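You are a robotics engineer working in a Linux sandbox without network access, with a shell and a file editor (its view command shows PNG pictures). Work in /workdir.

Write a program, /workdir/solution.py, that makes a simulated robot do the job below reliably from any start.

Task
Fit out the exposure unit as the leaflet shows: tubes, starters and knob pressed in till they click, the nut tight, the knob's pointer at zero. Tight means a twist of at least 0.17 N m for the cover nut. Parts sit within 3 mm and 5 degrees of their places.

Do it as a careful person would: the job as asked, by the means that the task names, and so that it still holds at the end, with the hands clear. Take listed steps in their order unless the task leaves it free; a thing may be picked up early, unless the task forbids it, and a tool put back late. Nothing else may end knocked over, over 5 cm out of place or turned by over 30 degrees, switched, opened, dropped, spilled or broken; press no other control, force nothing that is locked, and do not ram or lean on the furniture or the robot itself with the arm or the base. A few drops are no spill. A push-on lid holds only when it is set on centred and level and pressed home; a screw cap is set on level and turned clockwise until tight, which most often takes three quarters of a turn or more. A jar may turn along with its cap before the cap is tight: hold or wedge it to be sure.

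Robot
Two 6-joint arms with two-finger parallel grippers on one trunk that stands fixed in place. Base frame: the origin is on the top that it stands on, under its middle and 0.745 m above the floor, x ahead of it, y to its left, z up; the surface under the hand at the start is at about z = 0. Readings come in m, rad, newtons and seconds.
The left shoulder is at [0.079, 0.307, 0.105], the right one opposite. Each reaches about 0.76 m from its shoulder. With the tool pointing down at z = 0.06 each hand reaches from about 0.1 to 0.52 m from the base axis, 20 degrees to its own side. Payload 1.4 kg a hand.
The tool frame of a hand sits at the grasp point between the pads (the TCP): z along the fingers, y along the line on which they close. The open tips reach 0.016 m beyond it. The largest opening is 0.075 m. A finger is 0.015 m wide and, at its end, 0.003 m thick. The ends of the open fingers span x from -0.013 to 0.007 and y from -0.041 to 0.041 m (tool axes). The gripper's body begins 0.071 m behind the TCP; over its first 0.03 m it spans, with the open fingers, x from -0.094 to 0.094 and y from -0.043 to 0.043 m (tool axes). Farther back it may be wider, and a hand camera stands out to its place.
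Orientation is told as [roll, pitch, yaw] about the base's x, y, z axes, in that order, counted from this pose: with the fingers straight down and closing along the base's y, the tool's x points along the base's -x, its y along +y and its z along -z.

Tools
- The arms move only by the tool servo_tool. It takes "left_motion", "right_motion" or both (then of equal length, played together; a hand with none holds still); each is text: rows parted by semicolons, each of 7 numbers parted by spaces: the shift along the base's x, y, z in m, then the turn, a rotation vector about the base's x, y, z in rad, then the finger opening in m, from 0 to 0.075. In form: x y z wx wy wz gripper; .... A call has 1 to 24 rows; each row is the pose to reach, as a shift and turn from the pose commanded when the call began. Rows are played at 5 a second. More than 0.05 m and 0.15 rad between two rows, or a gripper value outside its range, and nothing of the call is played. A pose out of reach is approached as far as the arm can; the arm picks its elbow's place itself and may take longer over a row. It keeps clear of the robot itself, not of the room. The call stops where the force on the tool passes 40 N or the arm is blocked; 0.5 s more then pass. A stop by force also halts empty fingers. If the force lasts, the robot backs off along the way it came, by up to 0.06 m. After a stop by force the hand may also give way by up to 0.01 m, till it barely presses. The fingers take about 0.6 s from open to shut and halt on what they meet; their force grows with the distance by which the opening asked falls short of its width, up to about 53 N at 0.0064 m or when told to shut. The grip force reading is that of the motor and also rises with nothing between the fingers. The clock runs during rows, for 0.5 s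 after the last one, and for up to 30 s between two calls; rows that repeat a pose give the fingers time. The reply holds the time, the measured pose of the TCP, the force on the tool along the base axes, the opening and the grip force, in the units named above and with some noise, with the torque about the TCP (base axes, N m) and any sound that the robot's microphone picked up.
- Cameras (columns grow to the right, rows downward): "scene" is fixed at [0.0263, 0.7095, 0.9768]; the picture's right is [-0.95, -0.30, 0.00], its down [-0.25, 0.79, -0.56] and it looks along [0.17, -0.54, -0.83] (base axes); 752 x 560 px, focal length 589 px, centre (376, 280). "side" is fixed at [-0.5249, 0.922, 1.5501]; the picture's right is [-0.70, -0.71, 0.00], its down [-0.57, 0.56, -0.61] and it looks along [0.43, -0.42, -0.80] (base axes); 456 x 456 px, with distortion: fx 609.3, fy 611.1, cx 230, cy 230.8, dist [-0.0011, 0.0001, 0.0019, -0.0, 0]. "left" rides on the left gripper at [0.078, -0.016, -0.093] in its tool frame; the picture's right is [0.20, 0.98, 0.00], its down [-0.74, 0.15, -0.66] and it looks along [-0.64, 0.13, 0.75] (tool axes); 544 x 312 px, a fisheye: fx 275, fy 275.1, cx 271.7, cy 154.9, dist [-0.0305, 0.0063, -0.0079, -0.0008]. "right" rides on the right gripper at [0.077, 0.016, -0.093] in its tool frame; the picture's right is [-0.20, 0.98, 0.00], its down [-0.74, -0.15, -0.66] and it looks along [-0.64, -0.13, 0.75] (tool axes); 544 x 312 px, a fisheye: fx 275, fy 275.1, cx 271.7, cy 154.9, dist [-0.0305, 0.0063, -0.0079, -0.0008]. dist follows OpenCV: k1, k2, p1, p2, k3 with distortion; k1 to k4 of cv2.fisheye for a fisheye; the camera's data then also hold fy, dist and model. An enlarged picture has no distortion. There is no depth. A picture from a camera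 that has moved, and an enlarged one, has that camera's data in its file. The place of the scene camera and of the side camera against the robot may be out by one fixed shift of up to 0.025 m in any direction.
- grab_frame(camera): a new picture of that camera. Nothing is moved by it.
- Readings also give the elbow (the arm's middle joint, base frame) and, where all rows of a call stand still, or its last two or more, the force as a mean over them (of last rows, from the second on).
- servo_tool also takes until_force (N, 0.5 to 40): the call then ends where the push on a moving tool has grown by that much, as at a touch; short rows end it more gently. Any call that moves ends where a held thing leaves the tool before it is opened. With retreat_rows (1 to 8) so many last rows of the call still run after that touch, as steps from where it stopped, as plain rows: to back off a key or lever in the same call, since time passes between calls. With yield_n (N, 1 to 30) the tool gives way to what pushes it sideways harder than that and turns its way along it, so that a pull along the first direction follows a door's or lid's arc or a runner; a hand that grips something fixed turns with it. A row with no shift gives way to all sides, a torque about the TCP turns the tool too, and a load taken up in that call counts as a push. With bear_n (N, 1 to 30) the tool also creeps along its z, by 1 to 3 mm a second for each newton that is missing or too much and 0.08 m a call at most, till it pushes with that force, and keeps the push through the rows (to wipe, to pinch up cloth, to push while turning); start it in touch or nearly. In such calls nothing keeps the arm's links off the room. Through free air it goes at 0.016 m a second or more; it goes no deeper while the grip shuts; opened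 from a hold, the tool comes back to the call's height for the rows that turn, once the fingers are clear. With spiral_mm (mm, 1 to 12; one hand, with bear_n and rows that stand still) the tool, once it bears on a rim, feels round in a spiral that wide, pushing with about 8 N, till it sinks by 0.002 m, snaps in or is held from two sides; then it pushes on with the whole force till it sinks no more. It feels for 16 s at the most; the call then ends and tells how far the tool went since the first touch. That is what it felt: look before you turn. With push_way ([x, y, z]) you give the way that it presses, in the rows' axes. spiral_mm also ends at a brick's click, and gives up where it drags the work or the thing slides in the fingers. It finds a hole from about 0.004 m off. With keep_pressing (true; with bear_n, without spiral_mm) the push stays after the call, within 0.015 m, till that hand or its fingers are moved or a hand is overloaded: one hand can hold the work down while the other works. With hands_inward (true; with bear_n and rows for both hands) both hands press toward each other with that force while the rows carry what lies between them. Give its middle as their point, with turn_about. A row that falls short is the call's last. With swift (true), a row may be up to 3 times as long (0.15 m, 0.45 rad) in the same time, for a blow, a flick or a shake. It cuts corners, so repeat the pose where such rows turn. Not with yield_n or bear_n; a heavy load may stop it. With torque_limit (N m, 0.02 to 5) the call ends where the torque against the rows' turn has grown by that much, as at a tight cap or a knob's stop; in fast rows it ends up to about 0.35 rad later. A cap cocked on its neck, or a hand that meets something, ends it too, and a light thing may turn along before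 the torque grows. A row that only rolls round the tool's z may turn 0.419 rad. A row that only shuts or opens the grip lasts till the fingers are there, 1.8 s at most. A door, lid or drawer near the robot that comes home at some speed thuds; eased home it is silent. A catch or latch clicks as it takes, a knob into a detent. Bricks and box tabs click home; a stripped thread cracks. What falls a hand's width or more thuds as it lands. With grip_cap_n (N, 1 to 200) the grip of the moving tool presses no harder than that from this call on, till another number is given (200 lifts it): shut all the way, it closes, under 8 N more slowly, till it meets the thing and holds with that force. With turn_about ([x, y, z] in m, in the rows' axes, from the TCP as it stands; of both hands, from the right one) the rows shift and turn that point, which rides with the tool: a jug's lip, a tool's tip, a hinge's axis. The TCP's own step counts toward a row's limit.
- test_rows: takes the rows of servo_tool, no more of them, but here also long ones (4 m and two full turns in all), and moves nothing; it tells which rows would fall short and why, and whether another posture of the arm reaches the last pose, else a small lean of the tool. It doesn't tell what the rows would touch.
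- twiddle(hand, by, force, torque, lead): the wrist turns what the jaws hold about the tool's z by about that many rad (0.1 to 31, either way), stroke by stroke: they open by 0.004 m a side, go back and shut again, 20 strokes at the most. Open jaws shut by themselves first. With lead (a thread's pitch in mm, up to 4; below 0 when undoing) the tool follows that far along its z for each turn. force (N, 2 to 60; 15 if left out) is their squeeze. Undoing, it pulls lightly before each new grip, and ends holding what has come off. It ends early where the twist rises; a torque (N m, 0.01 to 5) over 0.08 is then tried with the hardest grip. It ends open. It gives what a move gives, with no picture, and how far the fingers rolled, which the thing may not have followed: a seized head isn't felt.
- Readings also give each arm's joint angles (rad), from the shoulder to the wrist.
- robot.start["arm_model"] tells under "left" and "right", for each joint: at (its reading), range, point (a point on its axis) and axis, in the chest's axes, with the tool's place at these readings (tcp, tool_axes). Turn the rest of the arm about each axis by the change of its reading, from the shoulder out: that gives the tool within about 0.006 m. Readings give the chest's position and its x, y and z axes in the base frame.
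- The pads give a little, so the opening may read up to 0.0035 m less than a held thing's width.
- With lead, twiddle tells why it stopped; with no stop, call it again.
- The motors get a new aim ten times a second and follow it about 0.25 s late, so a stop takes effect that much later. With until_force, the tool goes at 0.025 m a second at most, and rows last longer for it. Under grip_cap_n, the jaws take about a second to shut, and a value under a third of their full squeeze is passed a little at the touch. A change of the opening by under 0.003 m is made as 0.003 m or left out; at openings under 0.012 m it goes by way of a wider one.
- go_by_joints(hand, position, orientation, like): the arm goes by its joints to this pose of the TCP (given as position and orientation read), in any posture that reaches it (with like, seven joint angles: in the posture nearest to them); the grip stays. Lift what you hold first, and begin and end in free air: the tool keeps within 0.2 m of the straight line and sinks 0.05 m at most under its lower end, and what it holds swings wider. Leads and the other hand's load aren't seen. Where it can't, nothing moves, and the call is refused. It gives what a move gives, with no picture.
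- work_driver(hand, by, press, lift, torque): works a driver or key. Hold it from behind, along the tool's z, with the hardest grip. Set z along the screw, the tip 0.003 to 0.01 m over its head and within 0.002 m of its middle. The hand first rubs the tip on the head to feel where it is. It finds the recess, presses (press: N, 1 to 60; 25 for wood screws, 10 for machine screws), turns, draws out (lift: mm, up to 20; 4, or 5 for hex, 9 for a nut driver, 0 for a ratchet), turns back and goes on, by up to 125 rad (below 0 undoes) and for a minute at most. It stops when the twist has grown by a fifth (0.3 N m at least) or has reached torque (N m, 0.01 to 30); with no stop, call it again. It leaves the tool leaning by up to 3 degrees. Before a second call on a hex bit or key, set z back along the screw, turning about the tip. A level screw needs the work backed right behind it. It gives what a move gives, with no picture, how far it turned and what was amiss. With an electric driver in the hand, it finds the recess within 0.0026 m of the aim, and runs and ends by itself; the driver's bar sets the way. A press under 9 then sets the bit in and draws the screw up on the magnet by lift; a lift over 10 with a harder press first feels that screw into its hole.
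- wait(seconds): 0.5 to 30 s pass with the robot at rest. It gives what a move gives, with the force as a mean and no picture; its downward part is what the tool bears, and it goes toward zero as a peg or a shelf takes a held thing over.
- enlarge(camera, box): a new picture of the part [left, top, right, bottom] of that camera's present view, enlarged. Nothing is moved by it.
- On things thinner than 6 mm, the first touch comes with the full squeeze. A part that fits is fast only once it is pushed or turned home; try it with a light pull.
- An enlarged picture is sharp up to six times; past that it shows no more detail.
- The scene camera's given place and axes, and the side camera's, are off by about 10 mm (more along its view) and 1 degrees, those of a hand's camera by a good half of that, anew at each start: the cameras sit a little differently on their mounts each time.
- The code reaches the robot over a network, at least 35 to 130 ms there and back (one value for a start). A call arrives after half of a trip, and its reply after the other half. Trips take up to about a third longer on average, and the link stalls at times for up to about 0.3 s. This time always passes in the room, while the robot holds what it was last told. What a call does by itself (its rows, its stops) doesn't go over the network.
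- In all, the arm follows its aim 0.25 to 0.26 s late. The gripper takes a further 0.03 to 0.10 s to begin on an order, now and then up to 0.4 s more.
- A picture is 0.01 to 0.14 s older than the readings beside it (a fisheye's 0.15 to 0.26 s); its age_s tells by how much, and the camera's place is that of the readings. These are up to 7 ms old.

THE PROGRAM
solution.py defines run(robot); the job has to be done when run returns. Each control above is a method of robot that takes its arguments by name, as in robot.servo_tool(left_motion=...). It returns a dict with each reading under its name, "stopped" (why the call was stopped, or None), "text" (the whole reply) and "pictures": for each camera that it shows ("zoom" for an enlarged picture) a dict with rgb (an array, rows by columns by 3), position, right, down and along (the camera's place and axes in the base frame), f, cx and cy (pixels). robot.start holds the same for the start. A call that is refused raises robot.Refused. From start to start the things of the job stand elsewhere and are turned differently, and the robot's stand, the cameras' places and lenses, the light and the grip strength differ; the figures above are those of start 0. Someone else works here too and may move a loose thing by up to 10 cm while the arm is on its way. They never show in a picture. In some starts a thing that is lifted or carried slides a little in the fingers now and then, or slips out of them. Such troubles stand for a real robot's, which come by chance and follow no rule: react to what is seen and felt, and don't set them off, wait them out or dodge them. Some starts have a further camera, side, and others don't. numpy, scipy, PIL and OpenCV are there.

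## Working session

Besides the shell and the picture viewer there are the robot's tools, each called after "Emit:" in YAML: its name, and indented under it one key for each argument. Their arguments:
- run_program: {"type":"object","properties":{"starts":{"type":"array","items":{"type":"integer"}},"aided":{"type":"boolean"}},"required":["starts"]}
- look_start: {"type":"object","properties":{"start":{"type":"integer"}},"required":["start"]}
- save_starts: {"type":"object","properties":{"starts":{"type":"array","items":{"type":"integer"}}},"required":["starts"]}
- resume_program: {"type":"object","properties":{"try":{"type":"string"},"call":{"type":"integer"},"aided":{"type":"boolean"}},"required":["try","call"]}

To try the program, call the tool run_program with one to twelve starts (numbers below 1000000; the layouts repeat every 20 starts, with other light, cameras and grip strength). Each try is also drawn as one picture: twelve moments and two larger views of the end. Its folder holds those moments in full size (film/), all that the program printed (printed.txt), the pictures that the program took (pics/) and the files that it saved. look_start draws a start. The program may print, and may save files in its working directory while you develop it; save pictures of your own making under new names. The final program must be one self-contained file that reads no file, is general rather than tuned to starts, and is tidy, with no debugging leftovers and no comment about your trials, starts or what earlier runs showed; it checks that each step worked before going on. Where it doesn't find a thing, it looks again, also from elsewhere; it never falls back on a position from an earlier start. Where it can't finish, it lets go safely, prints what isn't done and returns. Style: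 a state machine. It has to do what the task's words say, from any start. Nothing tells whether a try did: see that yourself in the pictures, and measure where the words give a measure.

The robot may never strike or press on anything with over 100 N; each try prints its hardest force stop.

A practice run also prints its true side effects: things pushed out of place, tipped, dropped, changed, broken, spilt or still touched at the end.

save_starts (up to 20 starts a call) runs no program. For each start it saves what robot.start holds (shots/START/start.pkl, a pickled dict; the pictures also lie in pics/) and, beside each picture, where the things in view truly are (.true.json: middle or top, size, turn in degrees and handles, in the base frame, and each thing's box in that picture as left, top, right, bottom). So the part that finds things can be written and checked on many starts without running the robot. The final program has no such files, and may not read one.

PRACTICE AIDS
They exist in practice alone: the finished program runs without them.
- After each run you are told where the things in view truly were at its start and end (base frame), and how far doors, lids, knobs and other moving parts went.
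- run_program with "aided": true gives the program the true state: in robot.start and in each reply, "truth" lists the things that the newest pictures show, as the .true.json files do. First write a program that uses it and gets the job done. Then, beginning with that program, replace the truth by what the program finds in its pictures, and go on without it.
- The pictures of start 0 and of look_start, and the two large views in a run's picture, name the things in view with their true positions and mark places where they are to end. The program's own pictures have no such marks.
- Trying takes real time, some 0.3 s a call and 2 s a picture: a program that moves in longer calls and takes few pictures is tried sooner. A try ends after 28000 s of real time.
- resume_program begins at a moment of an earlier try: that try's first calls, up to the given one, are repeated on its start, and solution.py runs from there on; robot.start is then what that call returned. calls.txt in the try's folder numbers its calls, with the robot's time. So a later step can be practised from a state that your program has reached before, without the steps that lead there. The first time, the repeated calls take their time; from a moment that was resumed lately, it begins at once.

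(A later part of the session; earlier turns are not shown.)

```bash
cd /workdir && cat src/f_plan.py src/f_search.py
```

```text
# ---------------------------------------------------------------- planning

SPARE = 0.012
CHANCE = np.random.default_rng(2)


class Terrain:
    """Height maps of all that stands on the table, grown sideways by several margins."""

    CELL, CORNER, SIZE = 0.002, np.array([-0.7, -0.9]), (600, 950)
    MARGINS = (0.002, 0.004, 0.008, 0.014, 0.024, 0.05)

    def __init__(self, pieces):
        top, self.maps, reached = np.full(self.SIZE, TABLE, np.float32), {}, 0
        for P in sorted(pieces, key=lambda P: P[:, 2].max()):
            corners = np.rint((P[:, :2] - self.CORNER) / self.CELL).astype(np.int32)
            cv2.fillConvexPoly(top, cv2.convexHull(corners[:, ::-1].copy()), float(P[:, 2].max()))
        for margin in (0, *self.MARGINS):
            ticks = np.arange(-round((margin - reached) / self.CELL), round((margin - reached) / self.CELL) + 1)
            top = cv2.dilate(top, (np.hypot(*np.meshgrid(ticks, ticks)) <= ticks[-1] + 0.45).astype(np.uint8))
            self.maps[margin], reached = top.ravel(), margin

    def cells(self, P):
        i, j = np.moveaxis(np.rint((P[..., :2] - self.CORNER) / self.CELL).astype(int), -1, 0)
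        return np.clip(i, 0, self.SIZE[0] - 1) * self.SIZE[1] + np.clip(j, 0, self.SIZE[1] - 1)

    def headroom(self, P, margins):
        """For each margin, the least height of the points over the map grown by it."""
        cells = self.cells(P)
        return np.array([(P[..., 2] - self.maps[margin][cells]).min(-1) for margin in margins])

    def clearance(self, P):
        """About how near the points come to anything, up to the widest margin."""
        return np.minimum(self.headroom(P, self.MARGINS).T, self.MARGINS).max(-1)


def arm_points(arm, links):
    """Points along the middle of the forearm and the wrist."""
    places = apply(arm.base, arm.linkage.joints(links)[0])
    return np.concatenate([np.linspace(places[..., k, :], places[..., k + 1, :], 5, axis=-2) for k in (2, 3)], -2)


def rate(arm, terrain, tools, opening, lift):
    """What it costs to work at each of the tool poses: infinite where it is out of reach or blocked."""
    if len(tools) > 20000:
        return np.concatenate([rate(arm, terrain, half, opening, lift) for half in np.array_split(tools, 2)])
    links = arm.links_for(tools)
    room = np.minimum(arm.room(links), arm.room(arm.links_for(raised(tools, lift))))
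    cost = np.where(room > 0.05, 3 * np.exp(-np.abs(room) / 0.12) + 1.2 * (1 + tools[:, 2, 2]), np.inf)
    usable, (fingers, body) = np.flatnonzero(np.isfinite(cost)), hand_points(opening)
    for k in np.array_split(usable, 1 + len(usable) // 1500):
        cost[k] += np.interp(terrain.clearance(apply_all(tools[k], body)), (0.004, 0.008, 0.014, 0.024), (4, 1.5, 0.5, 0), left=np.inf)
        cost[k] += np.where(terrain.clearance(arm_points(arm, links[k])) < 0.05, np.inf, 0)
        k = k[np.isfinite(cost[k])]
        blocked = terrain.headroom(apply_all(tools[k], fingers), (0, 0.002, 0.004, 0.008)) < 0.001
        cost[k] += np.where(blocked[0], np.inf, (4, 1, 0.3) @ blocked[1:])
    return cost


def rate_grips(arm, terrain, kind, sites, lift):
    """The cost of each grip (columns) at each of the part's poses (rows)."""
    cost = np.zeros((len(sites), len(kind.grips)))
    for width in np.unique(kind.widths):
        chosen = kind.widths == width
        cost[:, chosen] = rate(arm, terrain, combine(sites, kind.grips[chosen]), width + SPARE, lift).reshape(len(sites), -1)
    return cost


def rest_sites(terrain, kind, count):
    """Poses in which the part can be put down on free ground, and what it costs to let go of it in each."""
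    attitudes = [(LYING if kind is TUBE else np.eye(3), 0.0)]
    if kind in (STARTER, NUT):
        attitudes += [(LYING, 0.0), *[(rot(EY * lean * DEG), (lean / 12) ** 2) for lean in (7, 14, 20)]]
    samples = CHANCE.uniform((-0.3, -0.5, 0), (0.25, 0.45, 2 * np.pi), (5 * count, 3))
    chosen = CHANCE.integers(len(attitudes), size=len(samples))
    lying = np.array([kind.resting(R, 0, 0, 0) for R, _ in attitudes])[chosen]
    sites = np.array([pose((x, y, 0), yaw=yaw) for x, y, yaw in samples]) @ lying
    around = terrain.maps[0][terrain.cells(sites[:, None, :2, 3] + 0.025 * spins(8)[:, :2, 0])]
    level = terrain.maps[0.004][terrain.cells(apply_all(sites, kind.cloud))].max(1)
    sites[:, 2, 3] += level
    uneven = around.min(1) < level
    crowded = terrain.headroom(apply_all(sites, kind.cloud), (0.008, 0.014, 0.024)) < -0.001
    free = (level <= 0) & ~crowded[0] & (~uneven | (kind.weight > 1))
    costs = np.array([cost for _, cost in attitudes])[chosen] + 0.5 * crowded.sum(0) + uneven
    return sites[free][:count], costs[free][:count]


class Move:
    """One pick and one place: which arm takes the part with which grip, and where it puts it."""

    REGRASP = 5.0

    def __init__(self, arms, terrains, kind, T, seats, whim=0.0):
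        """Plans the first move of the cheapest way from the pose T to one of the seats; whim varies the grip."""
        starts, goals = T @ kind.turns, raised(combine(np.array(seats), kind.turns), kind.drop)
        leaning = np.arccos(np.clip(-(goals[0] @ kind.grips)[:, 2, 2], -1, 1)) > kind.lean
        off_centre = 12 * norm(kind.grips[:, :3, 3] * (1, 1, kind is TUBE), axis=1) * (kind.radius > 0.05)

        def costs(sites, lift):
            return np.stack([rate_grips(arm, terrain, kind, sites, lift) for arm, terrain in zip(arms, terrains)], 1)

        taking = costs(starts, 0.05) + off_centre + whim * CHANCE.random((len(arms), len(kind.grips)))
        sites, putting = goals, costs(goals, kind.lift) + np.where(leaning, np.inf, 0)
        if (taking.min(0) + putting.min(0)).min() > self.REGRASP + 1:
            rests, release = rest_sites(terrains[0], kind, 150000 // len(kind.grips))
            release += 2 * norm(rests[:, :3, 3] - T[:3, 3], axis=1)
            there = costs(rests, 0.05)
            for _ in range(2):
                onward = (there + putting.min(0)).min((1, 2)) + release + self.REGRASP
                putting = np.vstack([putting[:len(goals)], there + onward[:, None, None]])
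            sites = np.vstack([goals, rests])
        total = taking.min(0) + putting.min(0)
        a, g = np.unravel_index(total.argmin(), total.shape)
        self.cost, self.arm, self.width, site = total[a, g], arms[a], kind.widths[g], putting[:, a, g].argmin()
        self.start, self.grip, self.end = starts[taking[:, a, g].argmin()], kind.grips[g], sites[site]
        self.seat = seats[site // len(kind.turns)] if site < len(goals) else None


def lifted(arm, links, height):
    """The joint angles with the tool that much higher, leaning outward as far as the arm needs."""
    T, across = raised(arm.tool_at(links), height), arm.linkage.joints(links)[1][1] @ arm.base[:3, :3].T
    options = arm.links_for(np.array([moved(T, turn=-lean * DEG * across) for lean in (0, 8, 16, 24, 32, 40)]))
    return next(iter(options[arm.room(options) > 0.05]), links)


def route(arm, terrain, goal):
    """The joint angles by way of which the arm gets to the goal, low and with the hand and its load clear of all."""
    if not arm.room(goal) > -0.02:
        raise Trouble(f"the {arm.name} arm cannot reach there")
    here, (fingers, body) = arm.links, hand_points(arm.width)
    cloud = np.vstack([fingers[::3], body, *([apply(arm.grip, arm.held.kind.cloud)] if arm.held else [])])

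    def leg(a, b, upright=False):
        """The cost of going from a to b; straight up from a, or out of a tight spot, it only has to get no nearer to things."""
        links = np.linspace(a, b, 2 + int(np.abs(b - a).sum() / 0.05))
        P = apply_all(arm.tool_at(links), cloud)
        clear = np.minimum(terrain.clearance(P), terrain.clearance(arm_points(arm, links)) - 0.026)
        worst = clear.min() + upright * max(0.024 - clear[0], 0)
        way_out = a is here and clear.min() > clear[0] - 0.001 and clear[-1] > 0.004
        length = norm(np.diff(P, axis=0), axis=2).mean(1).sum()
        risk = np.interp(worst, (0.0039, 0.008, 0.014, 0.024), (4, 0.8, 0.2, 0), left=9 if way_out else np.inf)
        return (length + 0.05) * (1 + 3 * P[..., 2].mean() * bool(arm.held)) + risk

    def rises(links):
        steps = [lifted(arm, links, height) for height in (0.015, 0.03, 0.05, 0.08, 0.12)]
        return [(0.0, [links]), *[(leg(links, up, True), [links, up]) for up in steps if up is not links]]

    starts, ends = rises(here), rises(goal)
    ways = [(c + leg(a[-1], b[-1]) + d, a + b[::-1]) for (c, a), (d, b) in itertools.product(starts, ends)]
    direct = norm(gap(arm.tool_at(goal), arm.tool)[:3]) + 0.1 * np.abs(goal - here).sum()
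    for count in (60, 200) if min(cost for cost, _ in ways) > 2 * direct + 0.3 else ():
        between = arm.tool_at(here + CHANCE.uniform(0.1, 0.9, (6 * count, 1)) * (goal - here))
        nudges = CHANCE.normal((0, 0, 0.04, 0, 0, 0), (0.06, 0.06, 0.03, 0.1, 0.1, 0.25), (6 * count, 6))
        vias = arm.links_for(np.array([moved(T, nudge[:3], nudge[3:]) for T, nudge in zip(between, nudges)]))
        vias = vias[arm.room(vias) > 0.03]
        for via in vias[terrain.clearance(apply_all(arm.tool_at(vias), cloud)) > 0.013][:count]:
            (c, a), (d, b) = (min(((cost + leg(way[-1], via), way) for cost, way in side), key=lambda entry: entry[0])
                              for side in (starts, ends))
            ways.append((c + d, a + [via] + b[::-1]))
        if min(cost for cost, _ in ways) < 3:
            break
    cost, way = min(ways, key=lambda entry: entry[0])
    if not np.isfinite(cost):
        raise Trouble(f"the {arm.name} arm has no free way")
    return way[1:]
# ---------------------------------------------------------------- finding things

AREA = np.array([(-0.36, -0.66), (0.37, 0.62)])


def turned(attitudes, count):
    return combine(spins(count), np.array([pose(R=R) for R in attitudes]))


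def lies(kind):
    """The attitudes, all the way round, in which a part may lie."""
    if kind.mark is None:
        return turned([LYING if kind is TUBE else np.eye(3)], 60)[:60 // min(len(kind.turns), 2)]
    standing = spins(24 // len(kind.turns))
    return np.vstack([standing, [pose(R=DOWN)], turned([LYING], 24)])


def on_table(P):
    return np.all((P[..., :2] > AREA[0]) & (P[..., :2] < AREA[1]), axis=-1)


def spots(view, paint, least, most):
    """The middles of the patches of a paint whose area (square metres) lies within the bounds, largest first."""
    mask = (view.painted()[paint] & view.open).astype(np.uint8)
    _, _, stats, middles = cv2.connectedComponentsWithStats(mask)
    areas = stats[1:, cv2.CC_STAT_AREA] * view.pixel_size(view.on_level(middles[1:], 0)) ** 2
    return [middles[1 + k] for k in np.argsort(-areas) if least < areas[k] < most]


def best_fit(view, shape, starts, others, least):
    """Of the fits from these starting poses, the one that matches best; None if its support, its likeness or the share
    of it that is in sight is under the least."""
    rated = []
    for T in starts:
        fit = Fit([view], shape, T, spread(0.008, (6, 6, 8)), others, widths=(8, 5, 3, 2, 1.5, 1))
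        alike, fit.shown = likeness(view, shape, fit.T, others)
        if np.all(np.array([fit.support, alike, fit.shown]) > least):
            rated.append((fit.support + alike + 0.1 * fit.T[2, 2], fit))
    return max(rated, key=lambda entry: entry[0])[1] if rated else None


def find_unit(view, shape):
    """The unit, anywhere in the view, with its front toward the robot."""
    view.blank_out([])
    top = view.levelled(0.003)
    for uv in spots(view, BLUE, 0.008, 0.3)[:2]:
        middle = view.on_level(uv, 0.04)[:2]
        starts = [pose((*middle, z), yaw=yaw * DEG) for yaw in range(-48, 49, 6) for z in (-0.02, 0, 0.02)]
        found = search(top, shape, starts, grid(0.11, 0.008), 2, keep=6, spacing=7)
        fit = best_fit(view, shape, [T for _, T in found], [], (0.5, 0.5, 0.4))
        if fit and on_table(fit.T[:3, 3]) and fit.T[2, 2] > np.cos(7 * DEG):
            return fit
    return None


def find_large(view, kind, level, others):
    """A large part, anywhere in the view; it may be only partly in sight."""
    top, found = view.levelled(0.003), []
    tile = np.array([(x, y, 0) for x in np.arange(-0.1, 0.1, 0.007) for y in np.arange(-0.1, 0.1, 0.007)])
    for middle in view.T[:3, 3] * (1, 1, 0) + grid(0.25, 0.2):
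        uv = top.project(middle + tile)
        shifts = tile[on_table(middle + tile) & top.inside(uv) & top.open[top.pixels(uv)]]
        if len(shifts):
            starts = [kind.resting(T[:3, :3], *middle[:2], level) for T in lies(kind)]
            found += search(top, kind.shape, starts, shifts, 1.5, keep=2, spacing=5)
    starts = [T for _, T in sorted(found, key=lambda entry: -entry[0])[:4]]
    return best_fit(view, kind.shape, starts, others, (0.56, 0.85, 0.5))


def find_small(view, kind, place, level, others):
    """A small part, in an enlarged view of its place."""
    starts = np.array([kind.resting(T[:3, :3], *place[:2], level) for T in lies(kind)])
    upright, shifts = starts[:, 2, 2] > 0.5, grid(0.016, 0.0015)
    found = [T for chosen in (upright, ~upright) for _, T in search(view, kind.shape, starts[chosen], shifts, 4, others, 3, 5)]
    return best_fit(view, kind.shape, found, others, (0.5, 0.62, 0.7))


def in_sight(view, P, others):
    """The pixels of these points, and which of them the view shows."""
    eye, uv = view.T[:3, 3], view.project(P)
    depth = cast([*others, *view.cover], eye, unit(P - eye))[0]
    return view.pixels(uv), view.inside(uv) & (depth > norm(P - eye, axis=1) - 0.004)


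def to_its_caps(view, T, others):
    """A tube's pose, slid along its axis to where the picture shows its coloured length."""
    z, shifts = np.arange(-170, 171) * 0.001, np.arange(-60, 61) * 0.001
    facing = unit(apply(inv(T), view.T[:3, 3]) * (1, 1, 0))
    lines = [z[:, None] * EZ + 0.0075 * rot(a * EZ) @ facing for a in np.linspace(-0.9, 0.9, 5)]
    pixels, shown = in_sight(view, apply(T, np.vstack(lines)), others)
    shown &= ~view.blown[pixels]
    violet = (shown & view.painted()[VIOLET][pixels]).reshape(len(lines), -1).any(0)
    plain = (shown.reshape(len(lines), -1).sum(0) > 1) & ~violet
    wrong = np.where(np.abs(z - shifts[:, None]) < 0.098, plain, violet).sum(1) + 100 * np.abs(shifts)
    return T @ pose(shifts[wrong.argmin()] * EZ) if wrong.min() < wrong[len(shifts) // 2] - 4 else T


def to_its_ends(view, T, others):
    """The reflector's pose, slid along its rib to where its ends match best."""
    fits = [Fit([view], REFLECTOR.shape, T @ pose(0.006 * k * EY), spread(0.002, 0.5), others, widths=(3, 1.5, 1)) for k in range(-3, 4)]
    best = max(fits, key=lambda fit: fit.support)
    return T @ pose((inv(T) @ best.T)[1, 3] * EY) if best.support > fits[3].support + 0.025 else T


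def to_its_dial(view, T, others):
    """The cover's pose, turned end for end if the dial's figures show at the other end."""
    dial, contrasts = np.mgrid[-0.085:-0.02:0.0015, -0.032:0.032:0.0015, -0.005:0:1].reshape(3, -1).T, []
    for option in T @ spins(2):
        pixels, shown = in_sight(view, apply(option, dial[np.abs(dial[:, 1]) > 0.012]), others)
        light = view.channels[pixels][shown, 0]
        contrasts.append(np.percentile(light, 97) - np.percentile(light, 65) if shown.mean() > 0.5 else 25)
    return T @ spins(2)[int(contrasts[1] > contrasts[0] + 10)]


def put_right(view, kind, T, others):
    """The pose T, corrected in what the long edges of a part leave in doubt."""
    remedy = {TUBE: to_its_caps, REFLECTOR: to_its_ends, COVER: to_its_dial}.get(kind)
    return remedy(view, T, others) if remedy else T


def settled(kind, T, eye, terrain, board):
    """The pose T, moved along the line of sight until the part rests on what is under it, and its covariance."""
    if any(kind.lies_in(T, seat) for seat in kind.seats):
        return T, spread(0.003, 3)
    up, rough = T[2, :3], T
    flat = EZ * np.sign(up[2]) if abs(up[2]) > 0.7 else unit(up * (1, 1, 0))
    for _ in range(2):
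        levels = terrain.maps[0][terrain.cells(apply(T, kind.cloud))]
        if kind is TUBE and TUBE_REST.contains(apply(inv(board) @ T, [(0, 0, -0.05), (0, 0, 0.05)]), 0.015).all():
            levels = np.full(len(levels), CRADLE)
        share = np.mean(levels == levels.max())
        level = share > 0.6 and flat @ up > np.cos((20 if share > 0.95 and kind.mark else 5) * DEG)
        R = turn_onto(rough[:3, :3] @ flat, EZ) @ rough[:3, :3] if level else rough[:3, :3]
        z = kind.resting(R, 0, 0, levels.max())[2, 3] if level else (levels - kind.cloud @ R[2]).max()
        T = pose(eye + (T[:3, 3] - eye) * (z - eye[2]) / (T[2, 3] - eye[2]), R)
    if abs(z - rough[2, 3]) > 0.013:
        return rough, spread(0.005, 5)
    return T, spread((0.004, 0.004, 0.001), (1.5, 1.5, 4)) if level else spread(0.004, 5)
```

```bash
cd /workdir && cat src/g_skills.py
```

```text
# ---------------------------------------------------------------- looking about

KNOWN = np.zeros((6, 6))
SIGHT = unit(np.array([0, -0.25, 1]))
ATTITUDES = combine(spins(24), np.array([pose(R=DOWN @ rot((a * DEG, b * DEG, 0))) for a in range(-30, 31, 15) for b in range(-30, 31, 15)]))
AROUND = np.r_[np.eye(3), -np.eye(3)]
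NEAR = 0.42


class Part:
    """A part as far as it is known: its pose, the covariance of that, and its seat once it is in."""

    def __init__(self, kind, T, cov):
        self.kind, self.T, self.cov, self.seat = kind, T, cov, None


class Bench:
    """The two arms and the parts, and the skills to get about and to look."""

    def __init__(self, robot):
        self.robot, self.board, self.parts, self.heard = robot, pose(), [], []
        self.arms = [Arm(robot, name, self.heard) for name in ("left", "right")]

    def bodies(self, without=None):
        return [(UNIT, pose()), (TUBE_REST, self.board), *[(part.kind.shape, part.T) for part in self.parts if part is not without]]

    def other(self, arm):
        return self.arms[arm is self.arms[0]]

    def terrain(self, arm, without=None):
        """What this arm has to keep clear of while the other one is parked."""
        other = self.other(arm)
        fixed = [(shape, self.board) for shape in (BOARD, LEAFLET, WALLS)] + [(STAND, arm.base)]
        pieces = [apply(T, P) for shape, T in fixed + self.bodies(without) for P in shape.pieces]
        limbs = (arm_points(other, other.parked)[:, None] + 0.045 * AROUND).reshape(-1, 3)
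        return Terrain(pieces + [np.vstack([apply(other.tool_at(other.parked), hand_points(WIDE)[1]), limbs])])

    def travel(self, arm, goal):
        """Takes the arm to these joint angles, with the other one out of the way."""
        for mover, target in ((self.other(arm), self.other(arm).parked), (arm, goal)):
            if not np.abs(mover.links - target).max() < (0.003 if mover is arm else 0.1):
                for links in route(mover, self.terrain(mover, mover.held), target):
                    mover.go(links, 0.12 if mover.held else 0.18)

    def viewpoint(self, arm, target, distance, roll=None):
        """The cost and the joint angles of a pose from which the hand's camera has a free, steep view of the target."""
        tools = np.concatenate([ATTITUDES] * 3)
        reach = distance * np.repeat((1, 0.85, 1.25), len(ATTITUDES))
        tools[:, :3, 3] = target - np.einsum("nij,nj->ni", tools[:, :3, :3], apply(arm.mount, reach[:, None] * SIGHT))
        terrain, links, eyes = self.terrain(arm), arm.links_for(tools), (tools @ arm.mount)[:, :3, 3]
        cost = rate(arm, terrain, tools, WIDE, 0) + 3 * np.abs(np.log(reach / distance)) - 5 * unit(eyes - target)[:, 2]
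        cost += np.interp(terrain.clearance(apply_all(tools, hand_points(WIDE)[0][::9])), (0.02, 0.05), (2, 0), left=np.inf)
        cost += 0.1 * np.abs(links - arm.links).sum(1) + (0 if roll is None else 2 * np.abs(links[:, 5] - roll))
        for k in np.argsort(cost)[:60]:
            free = cast([(UNIT, pose())], eyes[k], unit(target - eyes[k])[None])[0][0] > reach[k] - 0.02
            if np.isfinite(cost[k]) and free:
                return cost[k], links[k]
        return np.inf, None

    def look_at(self, target, distance, arms=None, roll=None):
        """Points a hand's camera at the target; gives that arm, or None if neither can."""
        options = [(*self.viewpoint(arm, np.array(target), distance, roll), arm) for arm in arms or self.arms]
        _, links, arm = min(options, key=lambda option: option[0])
        if links is None:
            return None
        self.travel(arm, links)
        self.open_wide(arm)
        return arm

    def open_wide(self, arm):
        """Gets the fingers out of the camera's view, if there is room."""
        if arm.opening < WIDE and self.terrain(arm).clearance(apply(arm.tool, hand_points(WIDE)[0])) > 0.007:
            arm.set_fingers(WIDE)

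    def see(self, arm, view, shape, T, cov, others, carried=False, alike=0.55, support=0.45):
        """The pose of a shape that is expected at T, or None if the view does not show it there."""
        fit = locate(view, shape, T, arm.doubt(T, cov, carried), others)
        if fit.support < support or fit.points < 12 or likeness(view, shape, fit.T, others)[0] < alike:
            return None
        return arm.learn(view, T, cov, fit, carried)

    def see_fingers(self, arm):
        """Finds out how the camera sits on the hand."""
        view = arm.photo(apply(arm.tool, [(0, side * (arm.width / 2 + 0.012), z) for side in (-1, 1) for z in (-0.03, 0.025)]))
        view.cover = []
        return self.see(arm, view, hand_shape(arm.width, shown=2), arm.tool, KNOWN, [], carried=True, alike=0) is not None

    def see_unit(self, arm, view):
        held = [(arm.held.kind.shape, arm.tool @ arm.grip)] if arm.held else []
        return self.see(arm, view, UNIT, pose(), KNOWN, self.bodies(arm.held)[1:] + held, alike=0) is not None

    def calibrate(self, arm):
        """Looks at the unit and the fingers from several sides."""
        seen = 0
        for roll, y in ((0, 0), (1.3, -0.08), (-1.3, -0.08), (0.6, 0.05), (-0.6, -0.04)):
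            if seen < 3 and self.look_at((0, y, 0.03), 0.24, [arm], roll):
                seen += self.see_unit(arm, arm.photo())
                self.see_fingers(arm)
        if seen < 2:
            raise Trouble(f"the {arm.name} camera does not show the unit")

    def see_part(self, arm, part):
        view = arm.photo(apply(part.T, part.kind.shape.points * (1 + 0.012 / part.kind.radius)))
        T = self.see(arm, view, part.kind.shape, part.T, part.cov, self.bodies(part), support=0.33)
        if T is not None:
            part.T, part.cov = put_right(view, part.kind, T, self.bodies(part)), spread((0.0015, 0.0015, 0.0007), (1, 1, 2))
        return T is not None and part.T[:3, 0] @ T[:3, 0] > 0

    def see_held(self, arm, view):
        """Finds out how the part sits in the fingers: still as it was taken, or slid and swung between the pads."""
        kind, tool, others = arm.held.kind, arm.tool, self.bodies(arm.held)

        def belief(T, slide, swing):
            about = lever(T[:3, 3] - apply(tool, 0.01 * EZ))
            return about @ spread((slide, 0.0003, slide), (1, swing, 1), tool[:3, :3]) @ about.T

        T = tool @ arm.taken
        cov = belief(T, 0.001, 1.5)
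        fit = locate(view, kind.shape, T, arm.doubt(T, cov, True), others)
        if fit.support < 0.8:
            swings = np.linspace(-10, 10, 21) * min(0.0025 / kind.radius, 5 * DEG)
            poses = [tool @ pose(0.01 * EZ, rot(swing * EY)) @ pose(-0.01 * EZ) @ arm.taken for swing in swings]
            for _, start in search(view, kind.shape, poses, grid(0.014, 0.001, tool[:3, 0], tool[:3, 2]), 3, others, keep=3):
                wide = belief(start, 0.003, 4)
                slid = Fit([view], kind.shape, start, arm.doubt(start, wide, True), others, widths=(5, 3, 1.5, 1))
                if slid.support > max(fit.support + 0.08, 0.4) and likeness(view, kind.shape, slid.T, others)[0] > 0.55:
                    T, cov, fit, arm.taken = start, wide, slid, inv(tool) @ slid.T
        seen = fit.support > 0.25
        if seen:
            T = arm.learn(view, T, cov, fit, carried=True)
            arm.grip = inv(arm.tool) @ T
            if kind is not COVER:
                slide = inv(T) @ put_right(view, kind, T, others)
                arm.grip, arm.taken = arm.grip @ slide, arm.taken @ slide
        return seen

    def see_pointer(self, arm, knob):
        """The angle by which the seated knob's pointer is off zero."""
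        if self.see_unit(arm, arm.photo()) and self.see_part(arm, knob):
            T, view = pose(knob.T[:3, 3], yaw=yaw_of(knob.T)), arm.photo(apply(knob.T, 0.025 * AROUND))
            fit = Fit([view], Shape([POINTER]), T, spread((0.001, 0.001, 0.0001), (0.1, 0.1, 8)),
                      [(Shape(rounds=[KNOB_BODY]), T)], widths=(5, 3, 1.5, 1), spacing=3)
            if fit.support > 0.5:
                return yaw_of(fit.T)
        raise Trouble("the knob's pointer does not show")

    def missing(self):
        return [kind for kind in KINDS if sum(part.kind is kind for part in self.parts) < len(kind.seats)]

    def known(self, kind, place, within=0.016):
        return any(norm(place - part.T[:len(place), 3]) < within for part in self.parts if part.kind is kind)

    def note(self, arm, view, kind, fit):
        """Adds a part that was found, unless it is known already."""
        T, cov = settled(kind, fit.T, view.T[:3, 3], self.terrain(arm), self.board)
        fresh = on_table(T[:3, 3]) and not self.known(kind, T[:3, 3], 0.014)
        if fresh:
            self.parts.append(Part(kind, put_right(view, kind, T, self.bodies()), cov))
        return fresh

    def scan_for_large(self, arm, view, kind, level, sure):
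        """Notes the parts of a large kind that are well in sight; gives the places of those that are not."""
        doubtful = []
        while kind in self.missing() and len(doubtful) < 2:
            known = [(part.kind.shape, part.T) for part in self.parts if part.seat is None or part.kind is kind]
            view.blank_out([(LEAFLET, self.board), (STAND, arm.base), *known, *doubtful] + [(UNIT, pose())] * (level == 0))
            fit = find_large(view, kind, level, self.bodies())
            if fit is None:
                break
            if fit.shown < sure or norm(fit.T[:3, 3] - view.T[:3, 3]) > NEAR:
                doubtful.append((kind.shape, fit.T))
            elif not self.note(arm, view, kind, fit):
                break
        return [T[:2, 3] for _, T in doubtful]

    def scan_for_small(self, arm, view, kind):
        """Notes the parts of a small kind that a closer picture confirms; gives the places of the other likely spots."""
        view.blank_out([(LEAFLET, self.board), (STAND, arm.base), *[(part.kind.shape, part.T) for part in self.parts if part.kind.mark]])
        eye, leads = view.T[:3, 3], []
        for uv in spots(view, kind.mark, 2.5e-5, 1.5e-3)[:6]:
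            ray = view.rays(uv)
            level = max(eye[2] + ray[2] * cast([*self.bodies(), (BOARD, self.board)], eye, ray[None])[0][0], TABLE)
            place = view.on_level(uv, level + 0.014)
            if kind in self.missing() and on_table(place) and not self.known(kind, place):
                closer = norm(place - eye) < NEAR and arm.photo(place + 0.036 * AROUND)
                fit = closer and find_small(closer, kind, place, level, self.bodies())
                if fit:
                    self.note(arm, closer, kind, fit)
                else:
                    leads.append(place[:2])
        return leads

    def scan(self, arm, levels, sure):
        """Looks for the missing parts from where the arm is; gives the places that deserve a closer look."""
        view, leads = arm.photo(), []
        for kind in reversed(self.missing()):
            if kind.mark:
                leads += [(kind, place) for place in self.scan_for_small(arm, view, kind)]
            else:
                leads += [(kind, place) for level in levels for place in self.scan_for_large(arm, view, kind, level, sure)]
        return leads


# ---------------------------------------------------------------- handling

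TIGHT = 0.33  # N m as read; the wrist's friction makes up about 0.06 of it
LIGHT = 25  # N; a grip that slips before it can do harm


class Hands(Bench):
    """The skills to take parts and to fit them."""

    def grasp(self, part, move, trusting):
        """Comes down on the part, aiming by eye on the way, and shuts the fingers on it."""
        arm, kind = move.arm, part.kind

        def tool(height):
            return raised(kind.nearest(part.T, move.start) @ move.grip, height)

        self.travel(arm, arm.links_for(tool(0.05)))
        self.open_wide(arm)
        for height in (0.02, 0.0):
            if not self.see_part(arm, part) and not trusting:
                raise Trouble(f"the {kind.name} is not where it was")
            if height:
                arm.set_fingers(move.width + SPARE)
            arm.slide(tool(height))
        arm.home_in(tool(0), apply(tool(0), EZ * 0.01), np.array([0.0013, 0.0013, 0.001, 0.03, 0.03, 0.03]))
        off = gap(inv(tool(0)) @ arm.tool, pose()) * (1, 0, 1, 0, 1, 0)
        self.pinch(arm, kind, move.width)
        arm.held, arm.grip = part, inv(move.grip @ pose(off[:3], rot(off[3:])))
        arm.taken = arm.grip

    @staticmethod
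    def pinch(arm, kind, width, squeeze=200):
        arm.set_fingers(0, squeeze)
        if not -0.004 < arm.width - width < 0.003:
            raise Trouble(f"the fingers missed the {kind.name}")

    def check_hold(self, arm, move, points=np.zeros((0, 3))):
        """Makes sure that the part is still held, and how; the picture takes in the points as well."""
        kind = arm.held.kind
        view = arm.photo(np.vstack([apply(arm.tool @ arm.grip, kind.shape.points * (1 + 0.008 / kind.radius)), points]))
        if len(points):
            self.see_unit(arm, view)
        if arm.width < move.width - 0.004 or not self.see_held(arm, view) and kind.weight < 1:
            raise Trouble(f"the {kind.name} has slipped in the fingers")

    def let_go(self, arm):
        """Opens the hand and lifts it clear."""
        part, arm.held = arm.held, None
        if part:
            part.T, part.cov = arm.tool @ arm.grip, spread((0.003, 0.003, 0.002), 4)
        arm.bear()
        arm.relax()
        arm.set_fingers(min(arm.width + SPARE, WIDE) if arm.opening == 0 else arm.opening)
        arm.go(lifted(arm, arm.links, 0.045), 0.06)

    def put_down(self, arm, T):
        part, kind = arm.held, arm.held.kind
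        self.travel(arm, arm.links_for(raised(T, 0.03) @ inv(arm.grip)))
        self.see_held(arm, arm.photo(apply(arm.tool @ arm.grip, kind.shape.points * 1.4)))
        T = kind.nearest(T, arm.tool @ arm.grip)
        arm.slide(raised(T, 0.006) @ inv(arm.grip))
        arm.grope([raised(T, -0.002) @ inv(arm.grip)])
        self.let_go(arm)
        R = turn_onto(T[:3, 2], EZ) @ T[:3, :3] if T[2, 2] > 0.8 else T[:3, :3]
        part.T = kind.resting(R, *part.T[:2, 3], apply(T, kind.shape.points)[:, 2].min())
        part.cov = spread((0.004, 0.004, 0.0007), (1, 1, 4))

    def put_away(self, arm, origin):
        """Puts the held part on free ground or back where it came from, or else straight down; one that is fast stays."""
        kind, terrain = arm.held.kind, self.terrain(arm, arm.held)
        arm.bear()
        arm.relax()
        higher = lifted(arm, arm.links, 0.02)
        arm.go(higher, 0.04)
        if arm.tool[2, 3] < arm.tool_at(higher)[2, 3] - 0.012:
            return self.let_go(arm)
        sites, cost = rest_sites(terrain, kind, 3000)
        sites, cost = combine(np.array([origin, *sites]), kind.turns), np.repeat([2 if kind.mark else -5, *cost], len(kind.turns))
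        cost = cost + rate(arm, terrain, sites @ inv(arm.grip), arm.width + SPARE, 0.03)
        cost += 4 * norm(sites[:, :3, 3] - arm.tool[:3, 3], axis=1)
        try:
            if np.isfinite(cost.min()):
                return self.put_down(arm, sites[cost.argmin()])
        except Trouble as trouble:
            print(f"Setback: {trouble}.")
        if arm.held and arm.width > 0.002:
            below = np.vstack([apply(arm.grip, kind.cloud), *hand_points(arm.width)])
            arm.go(lifted(arm, arm.links, -max(terrain.headroom(apply(arm.tool, below), [0])[0], 0)), 0.04)
        self.let_go(arm)

    def offset(self, arm, seat):
        """How far the held part is from its seat."""
        now = arm.tool @ arm.grip
        return gap(now, arm.held.kind.nearest(seat, now))

    def past_rims(self, arm, seat):
        """The poses by which one side of the held part dips past each rim and slides to the wall, and the other follows."""
        kind, poses = arm.held.kind, []
        extent = np.abs(kind.shape.points @ seat[:3, :3].T).max(0)
        for height, axes, dip, leeway in kind.guides:
            side = axes * np.where(apply(arm.tool, arm.grip[:3, 3]) > arm.tool[:3, 3], 1, -1)
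            tilt = np.cross(EZ, side * dip / extent)
            steps = [(height + dip * axes.sum() + 0.003, -leeway, tilt), (height, -leeway, tilt), (height, leeway + 0.002, tilt),
                     (max(height - dip, kind.drop), leeway + 0.002, 0 * tilt)]
            poses += [moved(seat, z * EZ + shift * side, turn) for z, shift, turn in steps]
        return poses

    def into_round(self, arm, seat, whim):
        """The poses by which the held part, leaning, hooks the rim of a round fit, slides till that centres it, and rights itself."""
        kind, terrain, options = arm.held.kind, self.terrain(arm, arm.held), []
        foot = pose(kind.shape.lo[2] * EZ)
        leans, before, past, deep = ((12, 7, 0), -0.003, 0.006, 0.003) if kind.peg else ((20, 13, 7), -0.0015, 0.008, 0.007)
        for way, most in itertools.product(spins(12)[:, :3, 0], leans):
            lean = min(most * DEG, 0.008 / (kind.shape.points @ seat[:3, :3].T @ way).max())
            tilt, onward = lean * np.cross(EZ, way), way if kind.peg else -way
            steps = [(0.005, before, tilt), (-deep, before, tilt), (-deep - 0.0005, past, tilt), (-deep - 0.0015, 0.6 * past, 0 * tilt),
                     (-0.007, 0.001, 0 * tilt)]
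            poses = np.array([moved(seat @ foot, (kind.entry + z) * EZ + shift * onward, turn) for z, shift, turn in steps]) @ inv(foot)
            cost = rate(arm, terrain, poses[:3] @ inv(arm.grip), arm.width, 0).max()
            options.append((min(cost, 50) - 25 * lean + whim * CHANCE.random(), list(poses)))
        return min(options, key=lambda option: option[0])[1]

    def insert(self, move, whim):
        """Lowers the held part into its seat; gives the height at which it came to rest."""
        arm, kind = move.arm, move.arm.held.kind
        seat = raised(move.end, -kind.drop)
        corners = (apply(seat, kind.shape.points)[::7, None] + 0.025 * AROUND).reshape(-1, 3)
        self.travel(arm, arm.links_for(raised(seat, kind.lift) @ inv(arm.grip)))
        if not self.see_unit(arm, arm.photo()) and kind not in (REFLECTOR, PANE):
            raise Trouble("the unit is not where it was")
        self.check_hold(arm, move, corners)
        seat = kind.nearest(seat, arm.tool @ arm.grip)
        poses = self.past_rims(arm, seat) if kind.guides else self.into_round(arm, seat, whim)
        arm.slide(poses[0] @ inv(arm.grip))
        self.check_hold(arm, move, corners)
        if not kind.guides:
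            turn = 0.0008 / max(kind.radius, 0.02)
            tolerance = np.array([0.001, 0.001, 0.002, 2 * turn, 2 * turn, 0.1 if kind.round else turn])
            arm.home_in(poses[0] @ inv(arm.grip), apply(poses[0], kind.shape.lo[2] * EZ), tolerance)
        arm.grope([T @ inv(arm.grip) for T in [*poses[1:], raised(seat, kind.drop - 0.0015)]])
        if kind.home < self.offset(arm, seat)[2] < kind.entry - 0.003:
            self.jiggle(arm, seat)
        for each in self.arms:
            each.allow_for_drift()
        return self.offset(arm, seat)[2]

    def jiggle(self, arm, seat):
        """Works a part that hangs on an edge round in a small circle."""
        kind = arm.held.kind
        turn = min(0.002 / kind.radius, 2 * DEG)
        ring = [moved(seat, (0.003 * np.cos(a), 0.003 * np.sin(a), kind.drop), turn * np.sin(2.5 * a) * EZ) for a in np.linspace(0, 4 * np.pi, 17)]
        arm.grope([T @ inv(arm.grip) for T in [*ring, raised(seat, kind.drop - 0.0015)]])

    def clicked(self):
        """Whether a catch has been heard to take, and not to let go again."""
        catches = [sound for sound in self.heard if sound in ("snap", "click", "pop")]
        return bool(catches) and catches[-1] != "pop"

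    def press_home(self, arm):
        """Presses the held part down until it clicks, and a little more."""
        for force in (12, 18, 23, 28, 32):
            done = self.clicked()
            arm.push(force)
            if done and force > 15:
                break
        arm.push(0)

    def turning_arc(self, part, seat):
        """The arm and its tool poses, five degrees apart, for the best clockwise stroke round a part in its seat."""
        options, round_about = [], combine(seat[None], spins(72)[::-1])
        for arm in self.arms:
            terrain = self.terrain(arm, part)
            for tilt in TILTS[2:-2]:
                tools = round_about @ grips([0.004 * EZ], EY, -EZ, [tilt], 0.006)[0]
                cost = rate(arm, terrain, tools, part.kind.widths[0] + SPARE, 0.02)
                for first, count in itertools.product(range(72), (7, 13, 19, 25, 31)):
                    k = (first + np.arange(count)) % 72
                    options.append((cost[k].max() + cost[k].mean() + abs(tilt) / 16 + 60 / count, arm, tools[k]))
        cost, arm, tools = min(options, key=lambda option: option[0])
        if not np.isfinite(cost):
            raise Trouble(f"no way was found to turn the {part.kind.name}")
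        return arm, tools

    def come_round(self, arm, part, tool):
        """Brings the open fingers down on either side of a seated round part."""
        self.travel(arm, arm.links_for(raised(tool, 0.03)))
        arm.set_fingers(part.kind.widths[0] + SPARE)
        if not self.see_unit(arm, arm.photo()):
            raise Trouble("the unit is not where it was")
        arm.slide(tool)
        arm.home_in(tool, apply(tool, EZ * 0.01), np.array([0.0015, 0.0015, 0.002, 0.03, 0.03, 0.05]))

    def run_down(self, arm, tools):
        """One stroke on the nut with a light grip, and the way back; tells whether the nut has begun to bite."""
        self.pinch(arm, NUT, NUT.widths[0], LIGHT)
        arm.follow(arm.links_for(raised(tools[1:], -0.002)), free=False)
        bites = arm.twist > 0.115
        arm.set_fingers(NUT.widths[0] + SPARE, LIGHT)
        arm.follow(arm.links_for(tools[::-1]))
        return bites

    def pull_tight(self, arm, tools):
        """Turns the nut step by step with the hardest grip; tells whether the twist has shown it to be tight."""
        self.pinch(arm, NUT, NUT.widths[0])
        links, twists = arm.links_for(tools), [0.0]
        for before, after in zip(links, links[1:]):
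            arm.follow([after], free=False, start=before)
            twists.append(arm.twist)
            if min(twists[-2:]) > TIGHT:
                return True
        arm.set_fingers(NUT.widths[0] + SPARE)
        arm.follow(links[::-1])
        return False
```

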